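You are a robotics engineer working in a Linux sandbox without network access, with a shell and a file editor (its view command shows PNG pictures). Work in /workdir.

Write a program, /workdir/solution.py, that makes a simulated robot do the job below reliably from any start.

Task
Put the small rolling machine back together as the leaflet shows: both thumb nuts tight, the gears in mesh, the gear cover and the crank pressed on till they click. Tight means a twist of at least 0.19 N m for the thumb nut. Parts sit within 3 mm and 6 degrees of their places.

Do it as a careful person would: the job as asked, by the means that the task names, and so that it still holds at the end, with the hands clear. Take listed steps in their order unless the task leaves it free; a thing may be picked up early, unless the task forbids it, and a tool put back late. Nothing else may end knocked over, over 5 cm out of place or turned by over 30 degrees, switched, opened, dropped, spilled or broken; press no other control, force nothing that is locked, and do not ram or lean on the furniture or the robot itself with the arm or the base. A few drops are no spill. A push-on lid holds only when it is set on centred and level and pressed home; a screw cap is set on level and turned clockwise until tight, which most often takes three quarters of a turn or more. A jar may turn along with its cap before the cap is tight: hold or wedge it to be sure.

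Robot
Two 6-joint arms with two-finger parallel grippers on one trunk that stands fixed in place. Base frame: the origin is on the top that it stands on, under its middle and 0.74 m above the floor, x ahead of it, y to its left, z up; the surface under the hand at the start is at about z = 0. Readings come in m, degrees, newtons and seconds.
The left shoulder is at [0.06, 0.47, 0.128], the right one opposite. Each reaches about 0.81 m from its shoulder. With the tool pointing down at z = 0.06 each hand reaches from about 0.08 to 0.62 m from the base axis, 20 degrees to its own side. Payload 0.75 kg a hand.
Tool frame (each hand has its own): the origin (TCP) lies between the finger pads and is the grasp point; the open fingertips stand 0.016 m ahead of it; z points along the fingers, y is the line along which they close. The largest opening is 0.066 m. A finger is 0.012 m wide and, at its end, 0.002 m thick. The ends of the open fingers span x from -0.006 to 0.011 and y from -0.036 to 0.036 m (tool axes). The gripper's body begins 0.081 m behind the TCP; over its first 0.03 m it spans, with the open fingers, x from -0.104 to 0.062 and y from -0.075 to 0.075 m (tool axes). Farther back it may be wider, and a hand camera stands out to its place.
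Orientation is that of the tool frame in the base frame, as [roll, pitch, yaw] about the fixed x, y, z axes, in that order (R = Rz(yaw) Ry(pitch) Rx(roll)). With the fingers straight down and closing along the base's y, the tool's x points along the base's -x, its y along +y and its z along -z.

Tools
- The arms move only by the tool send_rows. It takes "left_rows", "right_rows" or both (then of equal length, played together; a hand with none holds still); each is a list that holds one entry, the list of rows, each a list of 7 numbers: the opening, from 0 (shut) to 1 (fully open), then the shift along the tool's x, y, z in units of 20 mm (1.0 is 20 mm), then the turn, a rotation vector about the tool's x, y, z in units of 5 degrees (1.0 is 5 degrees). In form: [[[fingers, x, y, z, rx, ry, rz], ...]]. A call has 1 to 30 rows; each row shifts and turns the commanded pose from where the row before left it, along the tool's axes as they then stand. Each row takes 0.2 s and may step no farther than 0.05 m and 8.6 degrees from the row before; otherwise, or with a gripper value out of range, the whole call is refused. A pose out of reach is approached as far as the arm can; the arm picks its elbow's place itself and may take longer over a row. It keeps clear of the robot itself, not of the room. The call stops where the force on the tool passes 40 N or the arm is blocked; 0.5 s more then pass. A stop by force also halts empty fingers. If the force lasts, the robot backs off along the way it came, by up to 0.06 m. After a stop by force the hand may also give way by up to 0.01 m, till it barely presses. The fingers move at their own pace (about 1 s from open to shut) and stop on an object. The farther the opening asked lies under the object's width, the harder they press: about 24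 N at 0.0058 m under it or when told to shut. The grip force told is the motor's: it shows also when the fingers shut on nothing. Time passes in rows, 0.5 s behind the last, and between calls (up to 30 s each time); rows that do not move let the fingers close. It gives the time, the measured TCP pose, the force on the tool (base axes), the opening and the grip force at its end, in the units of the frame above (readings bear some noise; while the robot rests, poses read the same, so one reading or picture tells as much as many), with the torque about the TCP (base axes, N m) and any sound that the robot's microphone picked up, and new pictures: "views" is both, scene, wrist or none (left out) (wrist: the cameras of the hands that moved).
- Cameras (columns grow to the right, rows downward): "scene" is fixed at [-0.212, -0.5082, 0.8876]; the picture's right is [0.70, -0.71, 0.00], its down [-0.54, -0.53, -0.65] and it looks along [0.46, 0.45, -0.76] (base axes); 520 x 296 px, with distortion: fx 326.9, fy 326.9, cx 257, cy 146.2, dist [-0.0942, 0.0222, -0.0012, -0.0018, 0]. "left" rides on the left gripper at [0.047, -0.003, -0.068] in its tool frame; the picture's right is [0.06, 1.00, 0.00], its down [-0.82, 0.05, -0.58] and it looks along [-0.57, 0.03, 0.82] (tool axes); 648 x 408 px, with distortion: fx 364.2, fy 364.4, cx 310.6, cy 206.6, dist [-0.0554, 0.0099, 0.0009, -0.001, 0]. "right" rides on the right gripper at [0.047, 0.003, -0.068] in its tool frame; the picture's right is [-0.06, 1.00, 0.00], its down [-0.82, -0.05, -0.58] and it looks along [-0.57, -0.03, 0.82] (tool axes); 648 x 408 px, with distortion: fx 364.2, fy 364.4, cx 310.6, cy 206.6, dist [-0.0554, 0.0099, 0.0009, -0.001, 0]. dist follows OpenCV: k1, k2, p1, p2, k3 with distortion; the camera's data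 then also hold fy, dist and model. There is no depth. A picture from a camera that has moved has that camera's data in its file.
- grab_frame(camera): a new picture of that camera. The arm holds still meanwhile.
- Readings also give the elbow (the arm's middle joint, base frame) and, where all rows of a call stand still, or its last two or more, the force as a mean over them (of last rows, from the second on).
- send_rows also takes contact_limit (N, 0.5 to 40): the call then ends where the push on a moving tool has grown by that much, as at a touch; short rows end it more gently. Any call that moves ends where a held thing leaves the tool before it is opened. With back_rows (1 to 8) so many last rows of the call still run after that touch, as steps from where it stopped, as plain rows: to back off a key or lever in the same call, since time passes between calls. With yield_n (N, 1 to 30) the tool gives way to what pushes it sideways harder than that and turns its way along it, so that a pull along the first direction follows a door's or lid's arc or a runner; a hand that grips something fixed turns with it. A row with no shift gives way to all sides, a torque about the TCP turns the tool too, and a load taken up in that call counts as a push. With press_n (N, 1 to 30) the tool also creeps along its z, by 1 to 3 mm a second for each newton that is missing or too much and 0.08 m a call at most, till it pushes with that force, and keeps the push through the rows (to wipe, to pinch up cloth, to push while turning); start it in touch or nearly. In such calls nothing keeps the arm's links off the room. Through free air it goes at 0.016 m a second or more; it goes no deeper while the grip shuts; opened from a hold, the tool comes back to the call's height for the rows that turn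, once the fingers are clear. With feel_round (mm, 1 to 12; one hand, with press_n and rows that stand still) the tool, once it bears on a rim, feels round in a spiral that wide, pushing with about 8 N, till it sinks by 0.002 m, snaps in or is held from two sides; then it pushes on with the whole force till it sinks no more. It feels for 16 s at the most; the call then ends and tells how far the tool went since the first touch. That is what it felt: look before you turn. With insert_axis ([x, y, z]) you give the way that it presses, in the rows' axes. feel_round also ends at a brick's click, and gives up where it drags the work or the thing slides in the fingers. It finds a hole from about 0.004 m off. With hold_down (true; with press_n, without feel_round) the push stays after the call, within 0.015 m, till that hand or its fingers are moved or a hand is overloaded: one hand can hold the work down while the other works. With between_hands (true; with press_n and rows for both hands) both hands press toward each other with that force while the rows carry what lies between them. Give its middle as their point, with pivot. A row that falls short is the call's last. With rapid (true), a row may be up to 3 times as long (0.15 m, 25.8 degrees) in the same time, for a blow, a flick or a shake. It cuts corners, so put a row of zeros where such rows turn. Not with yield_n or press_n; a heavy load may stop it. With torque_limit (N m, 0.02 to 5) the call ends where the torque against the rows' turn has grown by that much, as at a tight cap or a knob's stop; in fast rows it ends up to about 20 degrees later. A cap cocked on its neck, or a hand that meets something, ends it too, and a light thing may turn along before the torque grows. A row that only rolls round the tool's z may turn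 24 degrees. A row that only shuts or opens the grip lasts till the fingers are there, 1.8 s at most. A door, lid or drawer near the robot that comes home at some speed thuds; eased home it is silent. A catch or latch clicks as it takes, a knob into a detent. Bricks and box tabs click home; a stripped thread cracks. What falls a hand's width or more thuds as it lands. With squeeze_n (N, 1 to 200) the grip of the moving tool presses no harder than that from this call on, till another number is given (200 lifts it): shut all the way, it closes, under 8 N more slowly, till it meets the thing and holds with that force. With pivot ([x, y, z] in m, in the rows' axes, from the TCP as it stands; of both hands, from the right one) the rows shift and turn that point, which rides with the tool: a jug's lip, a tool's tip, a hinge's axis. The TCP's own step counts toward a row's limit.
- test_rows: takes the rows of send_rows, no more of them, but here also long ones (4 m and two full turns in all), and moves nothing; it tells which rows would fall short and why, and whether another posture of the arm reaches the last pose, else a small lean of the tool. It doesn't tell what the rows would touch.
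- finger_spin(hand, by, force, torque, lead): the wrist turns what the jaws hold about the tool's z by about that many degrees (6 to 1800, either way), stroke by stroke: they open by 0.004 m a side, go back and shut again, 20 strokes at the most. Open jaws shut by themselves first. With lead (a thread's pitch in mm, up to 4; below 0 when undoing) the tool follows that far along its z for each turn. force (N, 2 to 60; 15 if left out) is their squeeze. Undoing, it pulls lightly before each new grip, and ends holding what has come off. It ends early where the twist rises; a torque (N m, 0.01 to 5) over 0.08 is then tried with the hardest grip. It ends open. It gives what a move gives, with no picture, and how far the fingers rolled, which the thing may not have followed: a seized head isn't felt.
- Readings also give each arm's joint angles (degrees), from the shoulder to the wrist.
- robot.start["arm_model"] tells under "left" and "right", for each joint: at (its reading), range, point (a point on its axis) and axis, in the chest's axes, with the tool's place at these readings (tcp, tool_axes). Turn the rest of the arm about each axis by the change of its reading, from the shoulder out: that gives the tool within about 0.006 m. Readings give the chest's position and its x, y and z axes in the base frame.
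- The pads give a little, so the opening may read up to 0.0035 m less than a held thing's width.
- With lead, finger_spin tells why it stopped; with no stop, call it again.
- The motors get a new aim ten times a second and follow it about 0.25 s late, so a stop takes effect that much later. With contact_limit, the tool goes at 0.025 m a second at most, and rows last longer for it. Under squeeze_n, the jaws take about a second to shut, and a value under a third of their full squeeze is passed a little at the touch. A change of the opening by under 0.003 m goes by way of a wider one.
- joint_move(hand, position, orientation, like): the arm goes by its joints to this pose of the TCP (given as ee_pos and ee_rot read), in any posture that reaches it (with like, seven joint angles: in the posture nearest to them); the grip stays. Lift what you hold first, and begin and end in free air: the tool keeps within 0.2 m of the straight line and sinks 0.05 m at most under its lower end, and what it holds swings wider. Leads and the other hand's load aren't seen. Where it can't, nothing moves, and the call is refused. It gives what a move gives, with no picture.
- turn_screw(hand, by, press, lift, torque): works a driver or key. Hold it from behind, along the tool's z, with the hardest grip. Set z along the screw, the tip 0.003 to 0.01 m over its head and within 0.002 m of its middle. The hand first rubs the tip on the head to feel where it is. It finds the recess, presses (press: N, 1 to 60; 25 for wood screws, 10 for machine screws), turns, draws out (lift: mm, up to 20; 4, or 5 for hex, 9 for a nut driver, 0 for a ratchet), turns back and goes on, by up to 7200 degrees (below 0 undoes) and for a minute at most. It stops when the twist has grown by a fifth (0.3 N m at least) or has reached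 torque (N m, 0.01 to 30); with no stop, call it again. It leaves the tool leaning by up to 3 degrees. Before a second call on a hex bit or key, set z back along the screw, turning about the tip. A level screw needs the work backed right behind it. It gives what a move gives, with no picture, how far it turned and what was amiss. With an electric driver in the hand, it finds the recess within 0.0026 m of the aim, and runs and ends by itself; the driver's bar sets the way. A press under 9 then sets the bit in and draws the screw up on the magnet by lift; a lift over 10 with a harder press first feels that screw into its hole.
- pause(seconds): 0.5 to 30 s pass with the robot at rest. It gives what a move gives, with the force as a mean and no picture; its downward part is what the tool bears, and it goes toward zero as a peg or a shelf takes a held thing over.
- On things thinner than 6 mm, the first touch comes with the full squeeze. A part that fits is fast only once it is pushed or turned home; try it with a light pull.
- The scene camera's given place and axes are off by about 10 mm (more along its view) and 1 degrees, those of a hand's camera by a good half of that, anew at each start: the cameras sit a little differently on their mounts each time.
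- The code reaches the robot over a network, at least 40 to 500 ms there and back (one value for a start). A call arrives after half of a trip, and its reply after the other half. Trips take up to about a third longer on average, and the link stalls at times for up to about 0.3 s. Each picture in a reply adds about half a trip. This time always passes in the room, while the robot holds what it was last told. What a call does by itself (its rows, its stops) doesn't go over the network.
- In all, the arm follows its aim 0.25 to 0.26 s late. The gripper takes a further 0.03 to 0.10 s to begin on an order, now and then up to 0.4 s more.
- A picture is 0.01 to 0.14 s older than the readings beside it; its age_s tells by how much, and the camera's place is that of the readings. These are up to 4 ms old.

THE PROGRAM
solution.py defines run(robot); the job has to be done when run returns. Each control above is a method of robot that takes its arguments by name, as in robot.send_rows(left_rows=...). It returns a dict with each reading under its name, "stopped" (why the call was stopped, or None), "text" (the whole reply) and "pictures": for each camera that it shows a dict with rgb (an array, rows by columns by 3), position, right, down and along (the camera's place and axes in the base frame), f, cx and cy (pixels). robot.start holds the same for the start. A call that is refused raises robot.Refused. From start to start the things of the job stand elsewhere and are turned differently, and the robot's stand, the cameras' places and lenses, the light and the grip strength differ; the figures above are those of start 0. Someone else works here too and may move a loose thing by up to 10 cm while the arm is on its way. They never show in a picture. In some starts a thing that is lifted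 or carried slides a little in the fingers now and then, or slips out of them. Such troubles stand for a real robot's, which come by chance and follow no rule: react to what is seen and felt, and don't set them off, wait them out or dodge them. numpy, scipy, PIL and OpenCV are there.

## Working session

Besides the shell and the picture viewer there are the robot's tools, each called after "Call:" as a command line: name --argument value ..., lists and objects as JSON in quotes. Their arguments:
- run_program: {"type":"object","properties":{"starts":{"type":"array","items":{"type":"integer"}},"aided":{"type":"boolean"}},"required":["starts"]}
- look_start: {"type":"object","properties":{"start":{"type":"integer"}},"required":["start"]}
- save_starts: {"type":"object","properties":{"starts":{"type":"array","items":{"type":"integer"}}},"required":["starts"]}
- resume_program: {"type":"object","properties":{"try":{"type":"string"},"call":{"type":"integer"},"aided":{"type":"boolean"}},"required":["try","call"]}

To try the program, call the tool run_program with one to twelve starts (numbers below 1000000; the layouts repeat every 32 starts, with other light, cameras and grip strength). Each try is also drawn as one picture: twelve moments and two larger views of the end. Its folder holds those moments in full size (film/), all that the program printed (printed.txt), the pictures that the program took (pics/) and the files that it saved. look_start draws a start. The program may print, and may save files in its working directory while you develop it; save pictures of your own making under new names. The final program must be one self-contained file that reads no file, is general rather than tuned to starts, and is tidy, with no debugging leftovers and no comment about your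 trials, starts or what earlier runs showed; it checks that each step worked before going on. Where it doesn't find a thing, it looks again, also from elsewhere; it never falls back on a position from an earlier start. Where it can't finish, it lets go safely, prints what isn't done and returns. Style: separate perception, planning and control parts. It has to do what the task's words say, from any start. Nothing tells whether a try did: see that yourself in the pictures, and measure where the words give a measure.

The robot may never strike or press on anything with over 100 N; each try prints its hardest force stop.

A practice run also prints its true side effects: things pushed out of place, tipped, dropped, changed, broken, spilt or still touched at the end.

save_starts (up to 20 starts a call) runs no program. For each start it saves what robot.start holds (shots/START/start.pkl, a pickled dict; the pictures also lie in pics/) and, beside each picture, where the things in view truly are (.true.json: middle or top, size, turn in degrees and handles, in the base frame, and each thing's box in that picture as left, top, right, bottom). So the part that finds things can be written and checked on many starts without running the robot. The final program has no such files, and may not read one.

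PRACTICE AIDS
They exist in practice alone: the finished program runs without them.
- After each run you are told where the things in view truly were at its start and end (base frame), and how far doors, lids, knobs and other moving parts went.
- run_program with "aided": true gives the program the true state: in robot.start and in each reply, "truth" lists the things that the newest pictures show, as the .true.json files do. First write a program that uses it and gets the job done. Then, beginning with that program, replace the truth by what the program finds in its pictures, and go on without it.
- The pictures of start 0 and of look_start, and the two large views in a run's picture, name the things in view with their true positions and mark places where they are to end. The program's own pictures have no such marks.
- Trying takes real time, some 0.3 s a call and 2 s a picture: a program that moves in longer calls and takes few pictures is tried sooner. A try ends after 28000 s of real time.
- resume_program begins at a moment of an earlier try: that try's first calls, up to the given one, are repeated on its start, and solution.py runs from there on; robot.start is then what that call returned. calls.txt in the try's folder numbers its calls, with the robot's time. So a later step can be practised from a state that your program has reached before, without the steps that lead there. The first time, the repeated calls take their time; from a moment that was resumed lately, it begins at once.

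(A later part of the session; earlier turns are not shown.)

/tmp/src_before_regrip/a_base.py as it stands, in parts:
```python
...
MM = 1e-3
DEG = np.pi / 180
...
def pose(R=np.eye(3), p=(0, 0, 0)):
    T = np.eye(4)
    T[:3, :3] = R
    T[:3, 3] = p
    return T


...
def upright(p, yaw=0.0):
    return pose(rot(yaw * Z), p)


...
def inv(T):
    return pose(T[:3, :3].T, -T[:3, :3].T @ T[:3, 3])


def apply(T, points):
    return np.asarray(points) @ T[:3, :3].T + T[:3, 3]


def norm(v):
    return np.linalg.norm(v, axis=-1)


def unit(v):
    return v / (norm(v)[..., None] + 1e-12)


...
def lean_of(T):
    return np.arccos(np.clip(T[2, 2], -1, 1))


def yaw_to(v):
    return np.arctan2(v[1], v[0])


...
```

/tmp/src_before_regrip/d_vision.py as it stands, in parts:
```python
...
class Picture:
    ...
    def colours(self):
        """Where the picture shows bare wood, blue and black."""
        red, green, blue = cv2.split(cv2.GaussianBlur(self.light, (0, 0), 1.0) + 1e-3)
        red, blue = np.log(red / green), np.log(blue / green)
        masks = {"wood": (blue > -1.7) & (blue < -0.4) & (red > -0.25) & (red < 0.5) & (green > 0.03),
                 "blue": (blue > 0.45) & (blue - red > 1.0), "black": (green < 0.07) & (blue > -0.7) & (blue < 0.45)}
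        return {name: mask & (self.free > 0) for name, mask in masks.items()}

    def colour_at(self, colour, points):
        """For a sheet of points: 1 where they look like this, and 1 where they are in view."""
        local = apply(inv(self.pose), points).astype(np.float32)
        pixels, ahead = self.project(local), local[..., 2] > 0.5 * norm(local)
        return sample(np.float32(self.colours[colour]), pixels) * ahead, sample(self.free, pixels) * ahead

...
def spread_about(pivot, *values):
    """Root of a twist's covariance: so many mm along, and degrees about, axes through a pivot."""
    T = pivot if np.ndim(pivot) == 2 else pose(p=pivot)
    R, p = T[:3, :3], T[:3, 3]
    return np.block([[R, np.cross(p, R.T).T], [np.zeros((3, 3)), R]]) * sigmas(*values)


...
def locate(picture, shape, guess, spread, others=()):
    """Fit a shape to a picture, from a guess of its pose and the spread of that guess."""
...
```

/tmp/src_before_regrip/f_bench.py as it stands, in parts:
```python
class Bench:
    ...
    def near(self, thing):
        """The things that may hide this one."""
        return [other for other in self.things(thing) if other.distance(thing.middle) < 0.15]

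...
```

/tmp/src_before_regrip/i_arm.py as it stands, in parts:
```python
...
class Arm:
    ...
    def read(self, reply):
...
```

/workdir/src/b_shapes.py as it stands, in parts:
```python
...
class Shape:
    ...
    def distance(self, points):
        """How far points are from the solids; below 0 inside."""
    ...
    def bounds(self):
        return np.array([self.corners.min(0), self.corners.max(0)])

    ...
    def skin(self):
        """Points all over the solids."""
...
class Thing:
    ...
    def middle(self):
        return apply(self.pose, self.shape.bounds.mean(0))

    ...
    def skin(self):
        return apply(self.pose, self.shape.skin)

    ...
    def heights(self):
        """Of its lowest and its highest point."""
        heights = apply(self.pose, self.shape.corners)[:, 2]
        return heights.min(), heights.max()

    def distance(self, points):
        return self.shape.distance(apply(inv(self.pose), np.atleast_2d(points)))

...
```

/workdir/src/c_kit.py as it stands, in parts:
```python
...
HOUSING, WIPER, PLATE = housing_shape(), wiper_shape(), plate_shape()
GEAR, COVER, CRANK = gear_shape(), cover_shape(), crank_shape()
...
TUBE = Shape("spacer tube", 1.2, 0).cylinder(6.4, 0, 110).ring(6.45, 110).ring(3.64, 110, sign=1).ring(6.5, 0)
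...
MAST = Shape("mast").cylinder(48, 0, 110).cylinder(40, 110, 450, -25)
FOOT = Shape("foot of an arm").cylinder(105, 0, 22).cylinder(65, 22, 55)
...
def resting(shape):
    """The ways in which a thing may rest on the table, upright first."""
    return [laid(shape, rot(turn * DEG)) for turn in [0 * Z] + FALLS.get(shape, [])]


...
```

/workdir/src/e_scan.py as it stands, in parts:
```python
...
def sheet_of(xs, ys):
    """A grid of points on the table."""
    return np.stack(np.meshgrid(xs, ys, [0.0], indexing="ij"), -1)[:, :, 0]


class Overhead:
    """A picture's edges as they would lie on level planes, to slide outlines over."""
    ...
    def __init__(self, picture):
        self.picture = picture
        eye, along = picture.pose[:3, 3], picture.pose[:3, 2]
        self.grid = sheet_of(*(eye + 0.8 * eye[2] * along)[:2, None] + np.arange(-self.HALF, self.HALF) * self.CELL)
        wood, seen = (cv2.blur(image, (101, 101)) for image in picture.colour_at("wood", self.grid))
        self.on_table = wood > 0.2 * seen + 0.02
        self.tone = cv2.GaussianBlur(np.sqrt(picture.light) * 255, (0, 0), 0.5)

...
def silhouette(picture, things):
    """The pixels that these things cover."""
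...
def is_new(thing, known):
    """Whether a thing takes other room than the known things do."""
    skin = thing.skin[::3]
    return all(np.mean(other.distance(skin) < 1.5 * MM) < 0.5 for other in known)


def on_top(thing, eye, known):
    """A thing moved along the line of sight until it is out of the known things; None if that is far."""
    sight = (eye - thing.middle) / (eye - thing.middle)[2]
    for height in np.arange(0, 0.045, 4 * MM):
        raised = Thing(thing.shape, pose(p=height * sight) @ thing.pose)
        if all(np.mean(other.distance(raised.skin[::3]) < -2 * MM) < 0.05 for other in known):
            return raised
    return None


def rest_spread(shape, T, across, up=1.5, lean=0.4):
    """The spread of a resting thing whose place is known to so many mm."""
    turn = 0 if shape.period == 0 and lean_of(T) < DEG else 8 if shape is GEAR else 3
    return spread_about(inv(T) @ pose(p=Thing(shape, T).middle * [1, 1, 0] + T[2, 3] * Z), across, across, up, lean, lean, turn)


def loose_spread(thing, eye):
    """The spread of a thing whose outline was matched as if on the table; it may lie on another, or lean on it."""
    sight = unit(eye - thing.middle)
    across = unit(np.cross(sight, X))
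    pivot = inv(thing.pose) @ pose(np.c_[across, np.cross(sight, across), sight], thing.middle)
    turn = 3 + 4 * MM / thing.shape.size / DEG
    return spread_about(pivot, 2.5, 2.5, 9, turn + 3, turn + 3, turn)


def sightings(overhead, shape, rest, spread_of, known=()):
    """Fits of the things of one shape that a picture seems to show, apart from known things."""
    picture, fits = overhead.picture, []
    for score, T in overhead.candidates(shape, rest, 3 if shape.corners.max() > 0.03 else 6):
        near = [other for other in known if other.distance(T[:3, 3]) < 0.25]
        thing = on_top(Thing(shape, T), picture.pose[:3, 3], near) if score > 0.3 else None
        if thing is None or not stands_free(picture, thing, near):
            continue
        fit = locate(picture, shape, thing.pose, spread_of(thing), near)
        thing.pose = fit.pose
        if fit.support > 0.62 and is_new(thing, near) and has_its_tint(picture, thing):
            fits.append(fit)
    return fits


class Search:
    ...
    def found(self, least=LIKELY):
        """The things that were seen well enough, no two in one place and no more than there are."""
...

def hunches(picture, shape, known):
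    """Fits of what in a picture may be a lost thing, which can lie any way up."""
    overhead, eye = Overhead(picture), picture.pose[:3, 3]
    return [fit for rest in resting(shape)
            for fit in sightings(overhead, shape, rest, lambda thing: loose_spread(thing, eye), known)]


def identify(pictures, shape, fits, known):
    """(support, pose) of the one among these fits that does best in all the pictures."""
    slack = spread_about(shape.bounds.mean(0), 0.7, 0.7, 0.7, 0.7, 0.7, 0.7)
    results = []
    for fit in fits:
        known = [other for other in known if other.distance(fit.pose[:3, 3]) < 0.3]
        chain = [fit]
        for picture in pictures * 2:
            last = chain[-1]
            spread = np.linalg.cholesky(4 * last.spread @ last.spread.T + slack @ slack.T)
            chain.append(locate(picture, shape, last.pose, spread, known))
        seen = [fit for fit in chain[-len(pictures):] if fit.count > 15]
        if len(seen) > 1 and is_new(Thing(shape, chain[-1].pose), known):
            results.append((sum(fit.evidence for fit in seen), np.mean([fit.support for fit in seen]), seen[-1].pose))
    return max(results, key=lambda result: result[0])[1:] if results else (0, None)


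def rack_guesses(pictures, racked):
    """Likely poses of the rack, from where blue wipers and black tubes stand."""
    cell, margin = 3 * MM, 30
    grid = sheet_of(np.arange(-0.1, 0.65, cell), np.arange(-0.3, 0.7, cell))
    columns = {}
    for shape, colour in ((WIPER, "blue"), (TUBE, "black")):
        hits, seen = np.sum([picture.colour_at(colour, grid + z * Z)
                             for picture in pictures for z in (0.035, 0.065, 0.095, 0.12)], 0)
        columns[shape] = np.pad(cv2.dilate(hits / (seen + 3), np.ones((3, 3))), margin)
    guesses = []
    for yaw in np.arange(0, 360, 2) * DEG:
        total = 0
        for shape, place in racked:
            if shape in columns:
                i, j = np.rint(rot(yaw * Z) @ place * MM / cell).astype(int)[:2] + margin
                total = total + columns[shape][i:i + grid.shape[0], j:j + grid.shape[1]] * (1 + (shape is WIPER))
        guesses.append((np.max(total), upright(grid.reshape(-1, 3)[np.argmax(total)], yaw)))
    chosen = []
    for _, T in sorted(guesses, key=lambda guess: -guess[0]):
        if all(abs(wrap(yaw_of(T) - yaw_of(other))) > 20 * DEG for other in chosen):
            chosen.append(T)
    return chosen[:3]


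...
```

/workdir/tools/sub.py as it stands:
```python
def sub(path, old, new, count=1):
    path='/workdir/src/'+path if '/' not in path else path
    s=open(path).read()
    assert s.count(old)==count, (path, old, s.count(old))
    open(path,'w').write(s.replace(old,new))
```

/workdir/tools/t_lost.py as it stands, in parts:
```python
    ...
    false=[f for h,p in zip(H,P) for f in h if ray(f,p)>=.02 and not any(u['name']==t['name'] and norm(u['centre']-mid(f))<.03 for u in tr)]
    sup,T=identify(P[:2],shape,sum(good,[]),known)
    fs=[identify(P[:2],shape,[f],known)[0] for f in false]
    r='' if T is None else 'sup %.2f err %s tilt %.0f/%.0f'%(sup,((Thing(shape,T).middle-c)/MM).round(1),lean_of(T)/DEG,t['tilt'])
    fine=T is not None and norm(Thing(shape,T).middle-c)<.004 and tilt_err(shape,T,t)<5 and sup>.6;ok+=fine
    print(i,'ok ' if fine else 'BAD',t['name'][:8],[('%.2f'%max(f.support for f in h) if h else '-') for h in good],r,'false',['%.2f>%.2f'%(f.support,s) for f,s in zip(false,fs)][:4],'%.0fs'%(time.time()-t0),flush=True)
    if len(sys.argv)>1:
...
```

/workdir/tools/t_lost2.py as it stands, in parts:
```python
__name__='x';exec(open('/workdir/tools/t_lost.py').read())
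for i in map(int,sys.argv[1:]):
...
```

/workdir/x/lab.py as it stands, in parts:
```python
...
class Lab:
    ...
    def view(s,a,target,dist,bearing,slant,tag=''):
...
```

View /workdir/v/a.png

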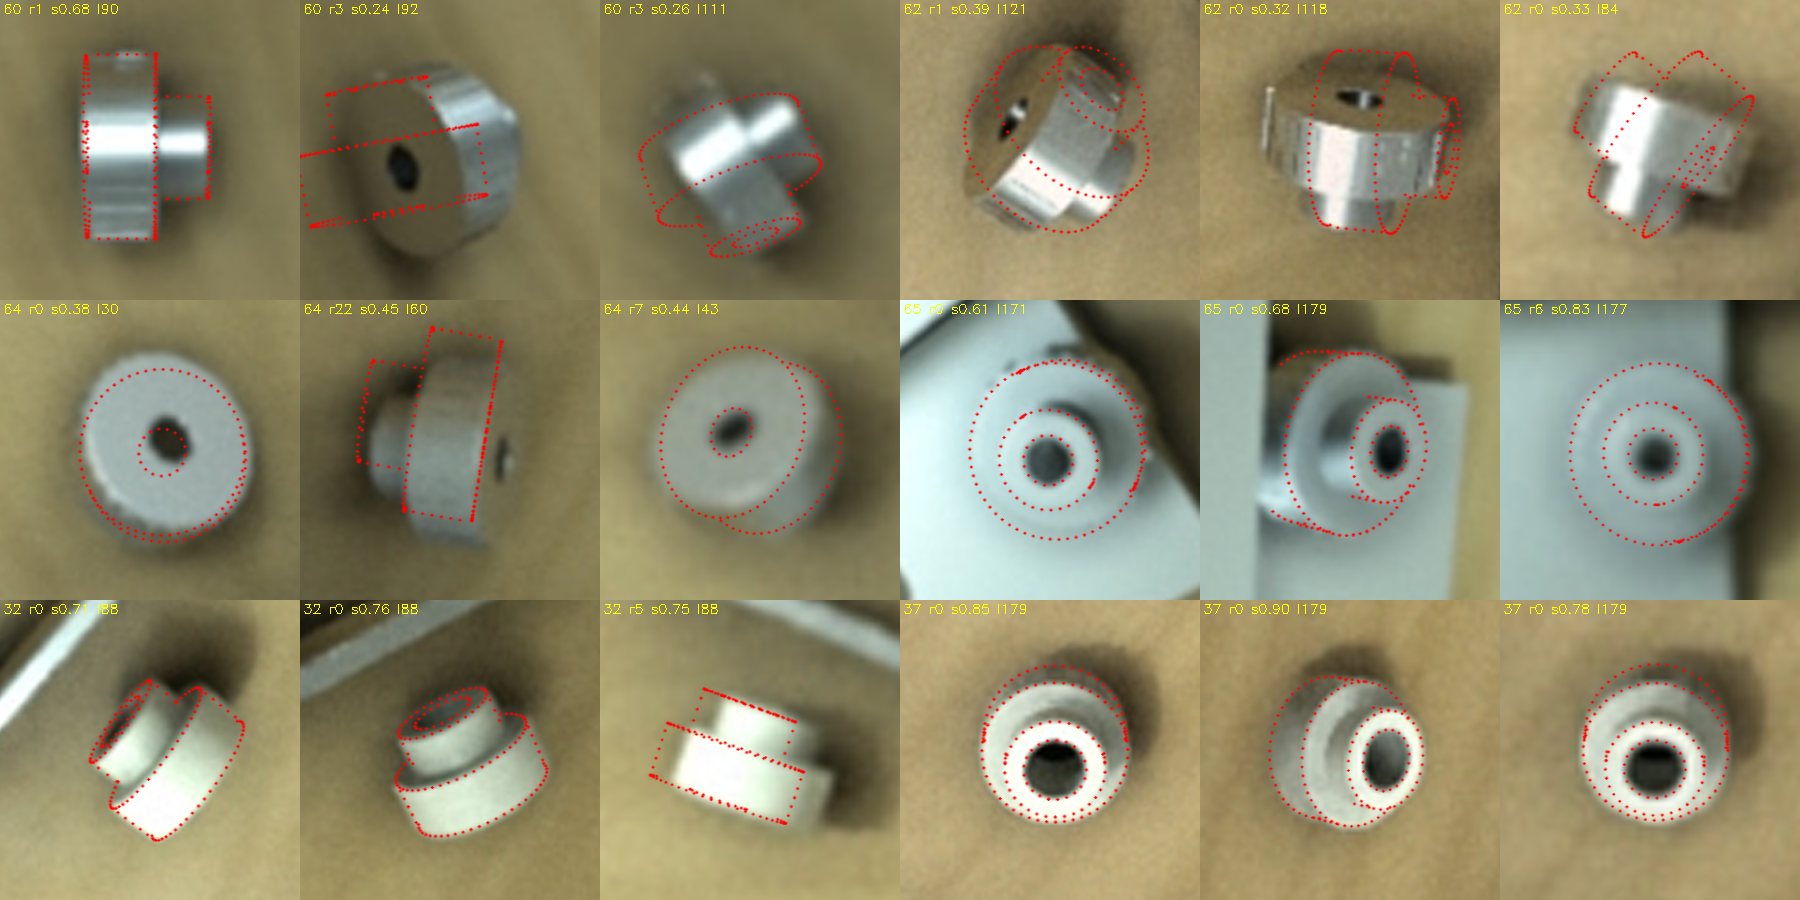

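```bash
cd /workdir; python - <<'E'
exec(open('tools/sub.py').read())
s=open('src/e_scan.py').read()
a=s.index('def hunches(');b=s.index('    guesses = []\n    for yaw in np.arange(0, 360, 2)')
s=s[:a]+'''def hunches(picture, shape, known):
    """Fits of what in a picture may be a lost thing, which can lie any way up."""
    overhead, eye = Overhead(picture), picture.pose[:3, 3]
    return [fit for rest in resting(shape)
            for fit in sightings(overhead, shape, rest, lambda thing: loose_spread(thing, eye), known, 0.4)]


def column_map(pictures, shape, grid):
    """For each cell of a grid, how much of the column over it has the colour of a wiper or a tube."""
    hits, seen = np.sum([picture.colour_at("blue" if shape is WIPER else "black", grid + z * Z)
                         for picture in pictures for z in (0.035, 0.06, 0.085, 0.108)], 0)
    return hits / (seen + 3)


def other_poses(pictures, thing, known):
    """The other ways in which a thing may rest at about this place."""
    shape, sight = thing.shape, unit(pictures[0].pose[:3, 3] - thing.middle)
    centre, heading = apply(thing.pose, shape.skin.mean(0)), yaw_to(thing.pose[:, 2])
    places = [centre]
    if shape in (WIPER, TUBE):
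        grid = sheet_of(*centre[:2, None] + np.arange(-40, 41) * 2 * MM)
        columns = cv2.blur(column_map(pictures, shape, grid), (3, 3))
        for other in known:
            columns *= other.distance(grid.reshape(-1, 3) + 0.07 * Z).reshape(columns.shape) > 3 * MM
        places = [grid.reshape(-1, 3)[columns.argmax()]]
    for place, rest in itertools.product(places, resting(shape)):
        for yaw in np.arange(0, 2 * np.pi if lean_of(rest) > DEG else shape.period or 1, 30 * DEG):
            T = upright((0, 0, 0), heading + yaw) @ rest
            T[:2, 3] += (place - apply(T, shape.skin.mean(0)))[:2]
            raised = on_top(Thing(shape, T), Z, known)
            if raised:
                yield raised.pose


def identify(pictures, thing, known):
    """(support, pose) of what fits all the pictures best, at about the place of a hunch."""
    shape, known = thing.shape, [other for other in known if other.distance(thing.middle) < 0.3]
    slack = spread_about(shape.bounds.mean(0), 0.7, 0.7, 0.7, 0.7, 0.7, 0.7)

    def confirm(fit):
        chain = [fit]
        for picture in pictures * 2:
            spread = np.linalg.cholesky(4 * chain[-1].spread @ chain[-1].spread.T + slack @ slack.T)
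            chain.append(locate(picture, shape, chain[-1].pose, spread, known))
        seen = [fit for fit in chain[-len(pictures):] if fit.count > 15]
        if len(seen) < 2 or not is_new(Thing(shape, seen[-1].pose), known):
            return -np.inf, 0, fit.pose
        return sum(fit.evidence for fit in seen), np.mean([fit.support for fit in seen]), seen[-1].pose

    def best_of(fits, most):
        return [confirm(fit) for fit in sorted(fits, key=lambda fit: -fit.evidence)[:most]]

    results = [(-np.inf, 0, thing.pose)]
    for picture in pictures:
        results += best_of([fit for fit in hunches(picture, shape, known)
                            if norm(Thing(shape, fit.pose).middle - thing.middle) < 0.03 + shape.size / 2], 3)
    guesses = list(other_poses(pictures, Thing(shape, max(results, key=lambda result: result[0])[2]), known))
    for picture in pictures:
        results += best_of([locate(picture, shape, T, loose_spread(Thing(shape, T), picture.pose[:3, 3]), known)
                            for T in guesses], 3)
    return max(results, key=lambda result: result[0])[1:]


def rack_guesses(pictures, racked):
    """Likely poses of the rack, from where blue wipers and black tubes stand."""
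    cell, margin = 3 * MM, 30
    grid = sheet_of(np.arange(-0.1, 0.65, cell), np.arange(-0.3, 0.7, cell))
    columns = {shape: np.pad(cv2.dilate(column_map(pictures, shape, grid), np.ones((3, 3))), margin)
               for shape in (WIPER, TUBE)}
'''+s[b:]
open('src/e_scan.py','w').write(s)
sub('e_scan.py','spread_of, known=()):','spread_of, known=(), least=0.62):')
sub('e_scan.py','if fit.support > 0.62 and is_new','if fit.support > least and is_new')
sub('/workdir/tools/t_lost.py',"sup,T=identify(P[:2],shape,sum(good,[]),known)","gg=good[2] or sum(good,[]);sup,T=identify(P[:3],Thing(shape,max(gg,key=lambda f:f.support).pose),known) if gg else (0,None)")
sub('/workdir/tools/t_lost.py',"fs=[identify(P[:2],shape,[f],known)[0] for f in false]","false=sorted(false,key=lambda f:-f.support);fs=[(lambda s,T:s*(norm(Thing(shape,T).middle-c)>.01))(*identify(P[:3],Thing(shape,f.pose),known)) for f in false[:1]]")
sub('/workdir/tools/t_lost.py',"'false',","'false',len(false),")
sub('/workdir/tools/t_lost.py',"middle-c)<.004","middle-c)<.008")
E
(python tools/t_lost.py $(seq 0 33) > /tmp/a.txt &  python tools/t_lost.py $(seq 34 67) > /tmp/b.txt; wait); cat /tmp/a.txt /tmp/b.txt | cut -c1-150
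```

```text
0 ok  blue wip ['0.66', '0.49', '-'] sup 0.67 err [ 1.1  0.4 -1.1] tilt 0/0 false 1 ['0.40>0.00'] 16s
1 ok  blue wip ['-', '0.86', '1.00'] sup 0.76 err [-1.4 -0.5  5. ] tilt 81/100 false 3 ['1.00>0.48'] 15s
2 ok  blue wip ['0.74', '0.76', '0.81'] sup 0.83 err [ 0.2 -0.9 -0.3] tilt 89/90 false 0 [] 10s
3 ok  blue wip ['0.85', '0.83', '0.93'] sup 0.85 err [-0.2 -0.4 -1. ] tilt 89/90 false 0 [] 10s
4 ok  blue wip ['0.92', '0.74', '0.87'] sup 0.84 err [-0.  -0.2 -0.5] tilt 90/90 false 0 [] 9s
5 BAD blue wip ['-', '0.54', '-'] sup 0.76 err [-22.7  59.    0.7] tilt 91/90 false 1 ['0.56>0.76'] 16s
6 ok  blue wip ['0.94', '0.93', '0.99'] sup 0.95 err [ 0.3  0.2 -1.3] tilt 90/90 false 1 ['0.57>0.74'] 16s
7 BAD blue wip ['-', '-', '-']  false 0 [] 1s
8 BAD blue wip ['0.79', '0.99', '0.99'] sup 0.73 err [ -1.6  -1.  -10.4] tilt 89/90 false 0 [] 9s
9 ok  brass ge ['1.00', '0.94', '1.00'] sup 0.98 err [0.7 0.8 0.1] tilt 1/0 false 4 ['0.77>0.88'] 8s
10 ok  brass ge ['1.00', '-', '0.94'] sup 0.94 err [0.  0.9 0.4] tilt 3/0 false 4 ['1.00>0.45'] 8s
11 ok  brass ge ['1.00', '0.99', '0.96'] sup 0.99 err [ 0.6  1.2 -0.5] tilt 1/180 false 1 ['0.50>0.00'] 7s
12 ok  brass ge ['1.00', '0.94', '1.00'] sup 0.99 err [-0.1  0.7 -0.1] tilt 1/0 false 2 ['0.86>0.83'] 8s
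13 ok  brass ge ['1.00', '0.93', '1.00'] sup 0.98 err [-0.6 -0.7 -0.4] tilt 1/0 false 1 ['0.75>0.58'] 9s
14 ok  brass ge ['1.00', '0.97', '1.00'] sup 0.99 err [-0.6 -0.6 -0.6] tilt 1/180 false 0 [] 4s
15 ok  brass ge ['1.00', '0.97', '0.98'] sup 0.99 err [ 0.1  0.3 -0.3] tilt 2/0 false 0 [] 5s
16 ok  brass ge ['0.96', '0.89', '0.93'] sup 0.94 err [ 1.   0.2 -0.4] tilt 2/0 false 1 ['0.88>0.78'] 9s
17 ok  brass ge ['1.00', '0.95', '1.00'] sup 0.95 err [-3.5  0.1 -3.7] tilt 1/0 false 3 ['0.57>0.51'] 9s
18 ok  brass ge ['0.88', '0.95', '0.66'] sup 0.86 err [-2.4 -1.  -2. ] tilt 14/14 false 2 ['0.80>0.78'] 8s
19 ok  crank ['0.46', '-', '0.64'] sup 0.69 err [1.2 1.9 1.8] tilt 93/90 false 3 ['0.44>0.43'] 23s
20 ok  crank ['-', '0.68', '0.83'] sup 0.67 err [-0.8  0.6  2.1] tilt 68/69 false 5 ['0.72>0.53'] 24s
21 ok  crank ['-', '0.65', '0.88'] sup 0.73 err [-0.2 -1.2  2.2] tilt 95/90 false 1 ['0.42>0.57'] 25s
22 ok  crank ['0.82', '-', '0.81'] sup 0.79 err [-0.8 -1.6 -0.3] tilt 2/0 false 5 ['0.80>0.00'] 23s
23 ok  gear cov ['-', '0.70', '0.69'] sup 0.86 err [ 1.4  1.8 -0.7] tilt 154/154 false 0 [] 15s
24 ok  gear cov ['1.00', '1.00', '1.00'] sup 1.00 err [ 0.9  1.1 -0.4] tilt 1/0 false 0 [] 14s
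25 ok  gear cov ['-', '0.94', '-'] sup 0.95 err [0.9 0.3 0.3] tilt 180/180 false 0 [] 15s
26 ok  gear cov ['0.65', '0.88', '-'] sup 0.91 err [ 1.1 -0.1  0.3] tilt 180/180 false 1 ['0.44>0.00'] 29s
27 ok  gear cov ['-', '-', '0.84'] sup 0.80 err [-3.2 -1.2 -0.7] tilt 180/178 false 0 [] 13s
28 ok  long rol ['-', '0.79', '0.65'] sup 0.62 err [-1.5  1.9 -0.5] tilt 90/90 false 1 ['0.51>0.00'] 13s
29 ok  long rol ['0.75', '0.95', '0.58'] sup 0.78 err [-1.6 -0.5 -0.1] tilt 97/97 false 3 ['0.98>0.00'] 15s
30 ok  long rol ['0.82', '0.75', '-'] sup 0.78 err [ 1.1  1.2 -2.1] tilt 1/0 false 2 ['0.75>0.65'] 12s
31 ok  long rol ['0.66', '0.89', '0.55'] sup 0.65 err [-3.3 -7.2  0.6] tilt 88/90 false 0 [] 9s
32 ok  nylon bu ['0.71', '0.76', '0.75'] sup 0.74 err [1.2 0.6 0.1] tilt 88/90 false 6 ['0.72>0.37'] 22s
33 ok  nylon bu ['0.96', '0.96', '1.00'] sup 0.94 err [ 1.8  0.6 -1.1] tilt 0/0 false 4 ['0.63>0.23'] 20s
31 of 34
34 ok  nylon bu ['0.91', '0.98', '1.00'] sup 0.97 err [-1.5 -1.1 -1.4] tilt 1/0 false 2 ['0.73>0.38'] 20s
35 ok  nylon bu ['0.90', '0.98', '1.00'] sup 0.97 err [-0.  -0.1 -1.9] tilt 1/0 false 1 ['0.44>0.54'] 16s
36 ok  nylon bu ['0.93', '1.00', '1.00'] sup 0.98 err [ 0.6 -0.2 -1.1] tilt 0/0 false 2 ['0.58>0.46'] 20s
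37 ok  nylon bu ['0.85', '0.90', '0.78'] sup 0.85 err [ 0.3  0.1 -1.2] tilt 179/180 false 3 ['0.44>0.00'] 18s
38 ok  nylon bu ['0.93', '0.91', '1.00'] sup 0.93 err [ 0.3  0.5 -1.8] tilt 1/0 false 4 ['0.64>0.41'] 22s
39 ok  nylon bu ['0.77', '0.93', '1.00'] sup 0.90 err [ 0.6  0.3 -1.7] tilt 0/0 false 0 [] 11s
40 ok  nylon bu ['0.93', '0.99', '1.00'] sup 0.97 err [ 1.4 -1.1 -1.3] tilt 2/0 false 5 ['0.56>0.51'] 20s
41 ok  nylon bu ['0.92', '0.95', '1.00'] sup 0.96 err [-1.3  0.7 -4.5] tilt 2/0 false 3 ['0.71>0.36'] 20s
42 BAD short ro ['0.66', '0.77', '0.54'] sup 0.59 err [ 2.4  3.7 -4.2] tilt 88/88 false 0 [] 7s
43 ok  short ro ['0.70', '0.83', '0.55'] sup 0.72 err [-1.6  0.5 -3.3] tilt 90/90 false 0 [] 8s
44 BAD short ro ['0.66', '-', '0.60'] sup 0.55 err [ 4.  -6.5  3.7] tilt 91/90 false 3 ['0.84>0.55'] 13s
45 ok  side pla ['1.00', '0.99', '1.00'] sup 1.00 err [1.3 0.8 0. ] tilt 14/14 false 0 [] 6s
46 ok  side pla ['0.99', '1.00', '1.00'] sup 1.00 err [-1.   1.1 -0.4] tilt 1/0 false 0 [] 6s
47 ok  side pla ['1.00', '0.99', '1.00'] sup 1.00 err [-0.2  0.1  0.4] tilt 1/180 false 0 [] 6s
48 ok  side pla ['1.00', '1.00', '1.00'] sup 1.00 err [ 1.3  0.  -0.1] tilt 30/30 false 2 ['0.60>0.52'] 9s
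49 ok  side pla ['1.00', '0.96', '0.99'] sup 0.98 err [-4.2  0.1 -2.5] tilt 1/0 false 3 ['0.53>0.00'] 12s
50 ok  spacer t ['-', '0.78', '-'] sup 0.88 err [ 1.1  0.6 -0.2] tilt 0/0 false 1 ['0.87>0.00'] 10s
51 ok  spacer t ['-', '0.51', '-'] sup 0.88 err [ 1.4  1.3 -0.5] tilt 0/0 false 3 ['0.60>0.23'] 9s
52 ok  spacer t ['0.49', '0.85', '-'] sup 0.72 err [0.9 1.5 0.5] tilt 92/90 false 1 ['0.47>0.62'] 9s
53 BAD spacer t ['-', '-', '-']  false 0 [] 1s
54 ok  spacer t ['-', '0.89', '-'] sup 0.90 err [ 0.9  0.1 -0.3] tilt 1/0 false 0 [] 6s
55 BAD spacer t ['-', '0.90', '-'] sup 0.95 err [-41.8 -52.   25.5] tilt 0/0 false 1 ['0.45>0.95'] 10s
56 ok  spacer t ['-', '0.82', '-'] sup 0.83 err [ 1.4  1.3 -0.9] tilt 0/0 false 2 ['0.67>0.00'] 9s
57 ok  spacer t ['-', '0.91', '-'] sup 0.86 err [-2.6 -3.5  1.8] tilt 2/0 false 0 [] 5s
58 ok  thumb nu ['-', '0.96', '1.00'] sup 0.94 err [ 0.7  0.2 -1.8] tilt 1/0 false 12 ['0.55>0.51'] 23s
59 ok  thumb nu ['-', '-', '1.00'] sup 0.93 err [ 0.8  0.8 -1.4] tilt 1/0 false 4 ['0.62>0.52'] 20s
60 ok  thumb nu ['0.68', '0.49', '-'] sup 0.74 err [ 0.4 -0.7 -1. ] tilt 89/90 false 10 ['0.67>0.44'] 26s
61 ok  thumb nu ['0.87', '0.61', '1.00'] sup 0.90 err [ 0.2  0.3 -2.5] tilt 2/0 false 4 ['0.46>0.61'] 19s
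62 ok  thumb nu ['-', '0.48', '0.46'] sup 0.83 err [ 1.1 -0.6 -1.5] tilt 91/90 false 4 ['0.50>0.54'] 19s
63 ok  thumb nu ['0.89', '0.88', '1.00'] sup 0.90 err [ 0.6  1.2 -0.6] tilt 2/0 false 10 ['0.60>0.12'] 19s
64 ok  thumb nu ['0.57', '-', '0.56'] sup 0.81 err [ 2.1  0.3 -0.2] tilt 49/49 false 5 ['0.69>0.67'] 22s
65 ok  thumb nu ['-', '0.68', '0.43'] sup 0.78 err [ 0.2  0.6 -1.5] tilt 179/180 false 1 ['0.41>0.00'] 17s
66 ok  thumb nu ['0.88', '0.90', '1.00'] sup 0.75 err [-3.8 -0.4 -5. ] tilt 2/0 false 3 ['0.62>0.34'] 21s
67 ok  thumb nu ['0.91', '0.70', '1.00'] sup 0.93 err [-3.2  0.1 -4.5] tilt 1/0 false 7 ['0.81>0.40'] 25s
30 of 34
```

```bash
cd /workdir; python - <<'E'
exec(open('tools/sub.py').read())
s=open('src/e_scan.py').read()
a=s.index('def hunches(');b=s.index('def identify(')
s=s[:a]+'''def column_map(pictures, shape, grid, known=()):
    """For each cell of a grid, how much of the column over it has the colour of a wiper or a tube."""
    hits, seen = 0, 3
    for picture in pictures:
        unknown = cv2.dilate(silhouette(picture, known), np.ones((7, 7))) == 0
        for z in (0.035, 0.06, 0.085, 0.108):
            hit, shown = picture.look_up(picture.colours["blue" if shape is WIPER else "black"] & unknown, grid + z * Z)
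            hits, seen = hits + hit, seen + shown
    return hits / seen


def standing(pictures, shape, near, known):
    """Poses in which a wiper or a tube may stand on end within a hand's breadth or two of a place."""
    if shape not in (WIPER, TUBE):
        return []
    grid = sheet_of(*near[:2, None] + np.arange(-80, 81) * 2.5 * MM)
    columns = cv2.blur(column_map(pictures, shape, grid, known), (3, 3))
    place = grid.reshape(-1, 3)[columns.argmax()]
    return [upright(place, yaw) for yaw in np.arange(0, shape.period or 1, 30 * DEG) if columns.max() > 0.25]


def turned(thing):
    """Poses in which a thing rests at the same place, but another way up or round."""
    centre, heading = thing.shape.skin.mean(0), yaw_to(thing.pose[:, 2])
    for rest in resting(thing.shape):
        for yaw in np.arange(0, 2 * np.pi if lean_of(rest) > DEG else thing.shape.period or 1, 30 * DEG):
            T = upright((0, 0, 0), heading + yaw) @ rest
            yield pose(p=(apply(thing.pose, centre) - apply(T, centre)) * [1, 1, 0]) @ T


def loose_fits(picture, shape, guesses, known):
    things = [on_top(Thing(shape, T), Z, known) for T in guesses]
    return [locate(picture, shape, thing.pose, loose_spread(thing, picture.pose[:3, 3]), known) for thing in things if thing]


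def hunches(picture, shape, known):
    """Fits of what in a picture may be a lost thing, which can lie any way up."""
    overhead, eye = Overhead(picture), picture.pose[:3, 3]
    fits = [fit for rest in resting(shape)
            for fit in sightings(overhead, shape, rest, lambda thing: loose_spread(thing, eye), known, 0.4)]
    ends = loose_fits(picture, shape, standing([picture], shape, overhead.grid.mean((0, 1)), known), known)
    return fits + [fit for fit in ends if fit.support > 0.4 and is_new(Thing(shape, fit.pose), known)]


'''+s[b:]
open('src/e_scan.py','w').write(s)
sub('e_scan.py','''    guesses = list(other_poses(pictures, Thing(shape, max(results, key=lambda result: result[0])[2]), known))
    for picture in pictures:
        results += best_of([locate(picture, shape, T, loose_spread(Thing(shape, T), picture.pose[:3, 3]), known)
                            for T in guesses], 3)
''','''    guesses = list(turned(Thing(shape, max(results, key=lambda result: result[0])[2])))
    guesses += standing(pictures, shape, thing.middle, known)
    for picture in pictures:
        results += best_of(loose_fits(picture, shape, guesses, known), 3)
''')
sub('d_vision.py','''    def colour_at(self, colour, points):
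        """For a sheet of points: 1 where they look like this, and 1 where they are in view."""''','''    def look_up(self, mask, points):
        """For a sheet of points: 1 where they fall on a mask, and 1 where they are in view."""''')
sub('d_vision.py','np.float32(self.colours[colour])','np.float32(mask)')
sub('e_scan.py','picture.colour_at("wood", self.grid)','picture.look_up(picture.colours["wood"], self.grid)',2)
sub('e_scan.py','''        if len(seen) < 2 or not is_new(Thing(shape, seen[-1].pose), known):''','''        found = Thing(shape, chain[-1].pose)
        if len(seen) < 2 or not is_new(found, known) or found.heights[0] < -7 * MM:''')
E
python tools/t_lost.py 0 7 8 28 31 42 43 44 50 51 53 54 | cut -c1-150
```

```text
0 ok  blue wip ['0.83', '0.62', '-'] sup 0.70 err [ 1.1  0.3 -1.1] tilt 0/0 false 1 ['0.40>0.00'] 29s
7 BAD blue wip ['-', '-', '-']  false 0 [] 2s
8 ok  blue wip ['0.79', '0.99', '0.99'] sup 0.65 err [-1.6  4.4  5.2] tilt 94/90 false 2 ['0.58>0.00'] 30s
28 ok  long rol ['-', '0.79', '0.65'] sup 0.62 err [-1.5  1.9 -0.5] tilt 90/90 false 1 ['0.51>0.58'] 19s
31 ok  long rol ['0.66', '0.89', '0.55'] sup 0.65 err [-3.3 -7.2  0.6] tilt 88/90 false 0 [] 12s
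42 BAD short ro ['0.66', '0.77', '0.54'] sup 0.59 err [ 2.4  3.7 -4.2] tilt 88/88 false 0 [] 10s
43 ok  short ro ['0.70', '0.83', '0.55'] sup 0.72 err [-1.6  0.5 -3.3] tilt 90/90 false 0 [] 11s
44 BAD short ro ['0.66', '-', '0.60'] sup 0.55 err [ 4.  -6.5  3.7] tilt 91/90 false 3 ['0.84>0.55'] 18s
50 BAD spacer t ['-', '0.78', '-'] sup 0.58 err [12.1 -3.4  0.8] tilt 13/0 false 1 ['0.87>0.58'] 14s
51 BAD spacer t ['-', '0.51', '-'] sup 0.58 err [7.9 2.6 1.3] tilt 7/0 false 3 ['0.60>0.00'] 12s
53 ok  spacer t ['0.83', '0.60', '0.82'] sup 0.80 err [ 0.2  0.5 -0.8] tilt 0/0 false 0 [] 11s
54 ok  spacer t ['0.89', '0.90', '0.88'] sup 0.90 err [ 0.9  0.1 -0.3] tilt 1/0 false 0 [] 9s
7 of 12
```

View /workdir/v/a.png

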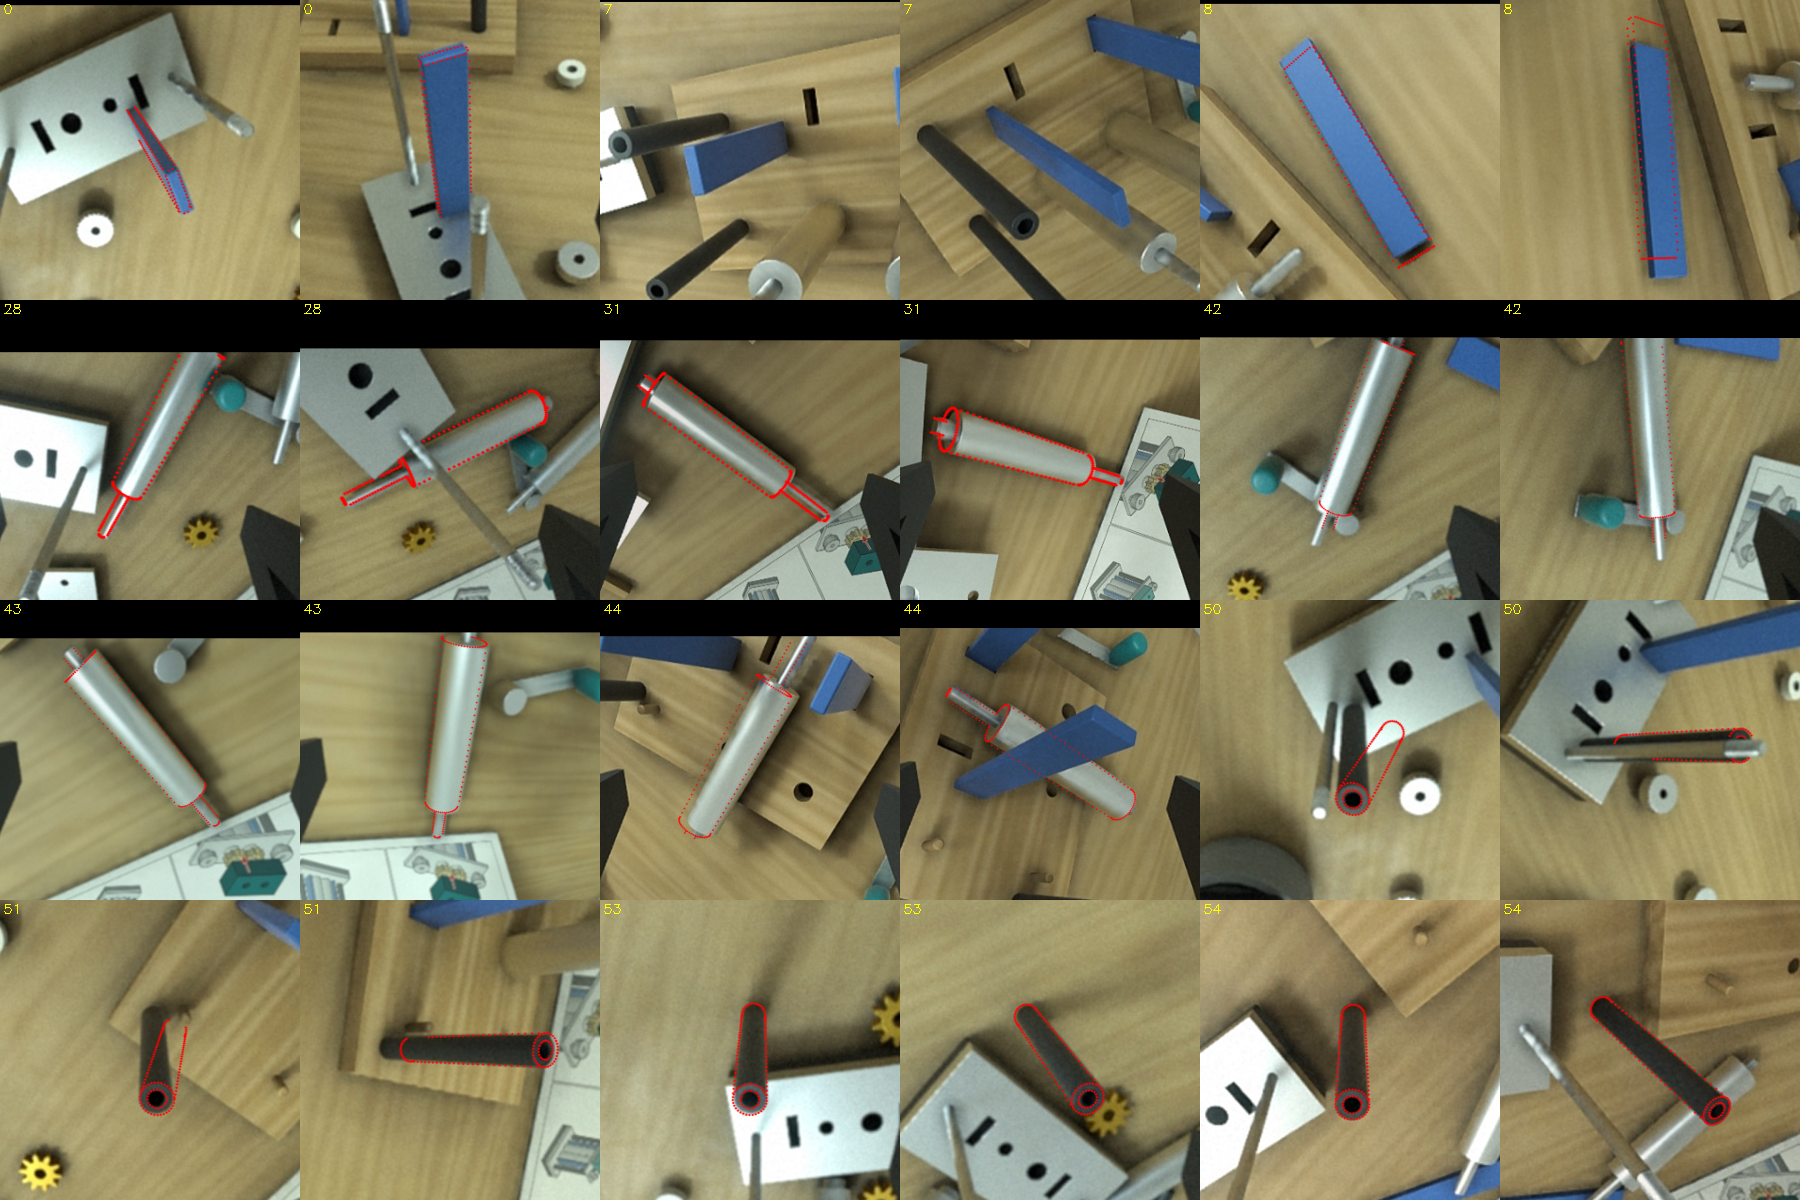

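```bash
cd /workdir; python - <<'E'
exec(open('tools/sub.py').read())
s=open('src/e_scan.py').read()
a=s.index('def column_map(');b=s.index('def turned(')
s=s[:a]+'''def column_map(pictures, shape, grid, known=()):
    """For each cell of a grid, how much of the column over it has the colour of a wiper or a tube."""
    hits, seen = 0, 3
    for picture in pictures:
        alike = silhouette(picture, [thing for thing in known if thing.shape in (shape, MAST, FOOT)])
        mask = picture.colours["blue" if shape is WIPER else "black"] & (cv2.dilate(alike, np.ones((7, 7))) == 0)
        for z in (0.035, 0.06, 0.085, 0.108):
            hit, shown = picture.look_up(mask, grid + z * Z)
            hits, seen = hits + hit, seen + shown
    return hits / seen


def standing(pictures, shape, near, known):
    """Poses in which a wiper or a tube may stand on end within 0.2 m of a place."""
    if shape in (WIPER, TUBE):
        grid = sheet_of(*near[:2, None] + np.arange(-80, 81) * 2.5 * MM)
        columns = cv2.blur(column_map(pictures, shape, grid, known), (2, 2))
        for _ in range(2):
            place = grid.reshape(-1, 3)[columns.argmax()]
            if columns.max() > 0.2:
                yield from (upright(place, yaw) for yaw in np.arange(0, shape.period or 1, 30 * DEG))
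            columns *= norm(grid - place) > 18 * MM


'''+s[b:]
a=s.index('def loose_fits(');b=s.index('def hunches(')
s=s[:a]+'''def resting_fits(picture, shape, guesses, known):
    """Fits of a thing that rests level, on the table or on a known thing, at about these poses."""
    things = [on_top(Thing(shape, T), Z, known) for T in guesses]
    return [locate(picture, shape, thing.pose, rest_spread(shape, thing.pose, 5, 2, 1.5, 10), known)
            for thing in things if thing]


'''+s[b:]
s=s.replace('loose_fits(','resting_fits(')
a=s.index('def rest_spread(');b=s.index('def loose_spread(')
s=s[:a]+'''def rest_spread(shape, T, across, up=1.5, lean=0.4, turn=3):
    """The spread of a resting thing whose place is known to so many mm."""
    thing = Thing(shape, T)
    turn = 0 if shape.period == 0 and lean_of(T) < DEG else 8 if shape is GEAR else turn
    return spread_about(inv(T) @ pose(p=[*thing.middle[:2], thing.heights[0]]), across, across, up, lean, lean, turn)


'''+s[b:]
open('src/e_scan.py','w').write(s)
sub('e_scan.py','''    sight = (eye - thing.middle) / (eye - thing.middle)[2]
    for height in np.arange(0, 0.045, 4 * MM):
        raised = Thing(thing.shape, pose(p=height * sight) @ thing.pose)
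        if all(np.mean(other.distance(raised.skin[::3]) < -2 * MM) < 0.05 for other in known):
            return raised
''','''    sight, skin = (eye - thing.middle) / (eye - thing.middle)[2], thing.skin[::3]
    known = [other for other in known if other.distance(skin).min() < 0.03]
    for height in np.arange(0, 0.045, 2 * MM):
        if all(np.mean(other.distance(skin + height * sight) < -MM) < 0.03 for other in known):
            return Thing(thing.shape, pose(p=height * sight) @ thing.pose)
''')
sub('e_scan.py','''def on_top(thing, eye, known):
    """A thing moved along the line of sight until it is out of the known things; None if that is far."""
    sight, skin = (eye - thing.middle) / (eye - thing.middle)[2], thing.skin[::3]''','''def on_top(thing, way, known):
    """A thing raised along a way until it is out of the known things; None if that is far."""
    sight, skin = way / way[2], thing.skin[::3]''')
sub('e_scan.py','on_top(Thing(shape, T), picture.pose[:3, 3], near)','on_top(Thing(shape, T), picture.pose[:3, 3] - T[:3, 3], near)')
sub('e_scan.py','''    guesses += standing(''','''    guesses += standing(''')
E
(python tools/t_lost.py 0 7 8 28 31 42 43 44 50 51 53 54 19 21| cut -c1-150 >/tmp/a.txt & python tools/t_lost.py 1 2 16 18 23 25 27 32 37 39 60 62 64 65| cut -c1-150 > /tmp/b.txt; wait); cat /tmp/a.txt /tmp/b.txt
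```

```text
0 ok  blue wip ['0.68', '0.82', '0.82'] sup 0.70 err [ 1.1  0.3 -1.2] tilt 0/0 false 1 ['0.40>0.00'] 44s
7 ok  blue wip ['0.99', '0.78', '0.99'] sup 0.80 err [-2.1 -3.7  3.6] tilt 2/0 false 0 [] 17s
8 ok  blue wip ['0.79', '0.99', '0.99'] sup 0.65 err [-1.7  1.  -3.3] tilt 92/90 false 0 [] 14s
28 ok  long rol ['-', '0.79', '0.65'] sup 0.63 err [-1.5  1.9 -0.5] tilt 90/90 false 1 ['0.52>0.58'] 13s
31 ok  long rol ['0.66', '0.89', '0.55'] sup 0.65 err [-3.3 -7.2  0.6] tilt 88/90 false 0 [] 8s
42 BAD short ro ['0.66', '0.77', '0.54'] sup 0.59 err [ 1.1  2.8 -2.3] tilt 89/88 false 0 [] 7s
43 ok  short ro ['0.70', '0.83', '0.55'] sup 0.72 err [-1.6  0.4 -3.3] tilt 90/90 false 0 [] 7s
44 BAD short ro ['0.64', '-', '0.60'] sup 0.55 err [ 4.  -4.5  2.5] tilt 92/90 false 3 ['0.84>0.60'] 13s
50 ok  spacer t ['0.98', '0.76', '-'] sup 0.88 err [ 1.1  0.6 -0.2] tilt 0/0 false 1 ['0.87>0.00'] 11s
51 ok  spacer t ['0.96', '0.89', '-'] sup 0.88 err [ 1.4  1.3 -0.5] tilt 0/0 false 3 ['0.61>0.00'] 10s
53 ok  spacer t ['0.84', '0.76', '0.79'] sup 0.80 err [ 0.2  0.5 -0.7] tilt 0/0 false 0 [] 7s
54 ok  spacer t ['0.90', '0.90', '0.89'] sup 0.90 err [ 0.9  0.1 -0.3] tilt 0/0 false 2 ['0.46>0.00'] 13s
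19 ok  crank ['0.46', '-', '0.64'] sup 0.69 err [1.2 1.9 1.8] tilt 93/90 false 1 ['0.44>0.39'] 22s
21 ok  crank ['-', '0.65', '0.88'] sup 0.70 err [-0.2 -1.1  1.4] tilt 92/90 false 1 ['0.42>0.47'] 23s
12 of 14
1 ok  blue wip ['0.64', '0.84', '1.00'] sup 0.76 err [-1.4 -0.5  5.1] tilt 81/100 false 5 ['1.00>0.45'] 40s
2 ok  blue wip ['0.74', '0.76', '0.81'] sup 0.83 err [ 0.2 -0.9 -0.3] tilt 89/90 false 6 ['0.56>0.00'] 33s
16 ok  brass ge ['0.96', '0.88', '0.92'] sup 0.94 err [ 1.   0.2 -0.4] tilt 2/0 false 1 ['0.88>0.80'] 9s
18 ok  brass ge ['0.90', '0.93', '0.55'] sup 0.86 err [-2.4 -1.  -2.1] tilt 14/14 false 2 ['0.80>0.79'] 7s
23 ok  gear cov ['-', '0.70', '0.69'] sup 0.86 err [ 1.4  1.8 -0.7] tilt 154/154 false 0 [] 15s
25 ok  gear cov ['-', '0.94', '-'] sup 0.95 err [0.9 0.3 0.3] tilt 180/180 false 0 [] 15s
27 ok  gear cov ['0.65', '-', '0.84'] sup 0.80 err [-3.2 -1.2 -0.7] tilt 180/178 false 0 [] 12s
32 ok  nylon bu ['0.71', '0.76', '0.75'] sup 0.73 err [1.1 0.7 0.1] tilt 88/90 false 7 ['0.72>0.36'] 21s
37 ok  nylon bu ['0.85', '0.90', '0.78'] sup 0.85 err [ 0.3  0.1 -1.2] tilt 179/180 false 3 ['0.42>0.00'] 18s
39 ok  nylon bu ['0.77', '0.93', '0.44'] sup 0.90 err [ 0.6  0.3 -1.8] tilt 0/0 false 1 ['0.46>0.00'] 19s
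60 ok  thumb nu ['0.68', '0.49', '-'] sup 0.73 err [ 0.4 -0.7 -1. ] tilt 89/90 false 9 ['0.64>0.35'] 23s
62 ok  thumb nu ['-', '0.48', '0.46'] sup 0.83 err [ 1.1 -0.6 -1.6] tilt 91/90 false 7 ['0.50>0.40'] 20s
64 ok  thumb nu ['0.57', '-', '0.56'] sup 0.80 err [ 2.   0.3 -0.2] tilt 49/49 false 5 ['0.70>0.38'] 19s
65 ok  thumb nu ['-', '0.68', '0.43'] sup 0.78 err [ 0.2  0.6 -1.5] tilt 179/180 false 1 ['0.41>0.00'] 16s
14 of 14
```

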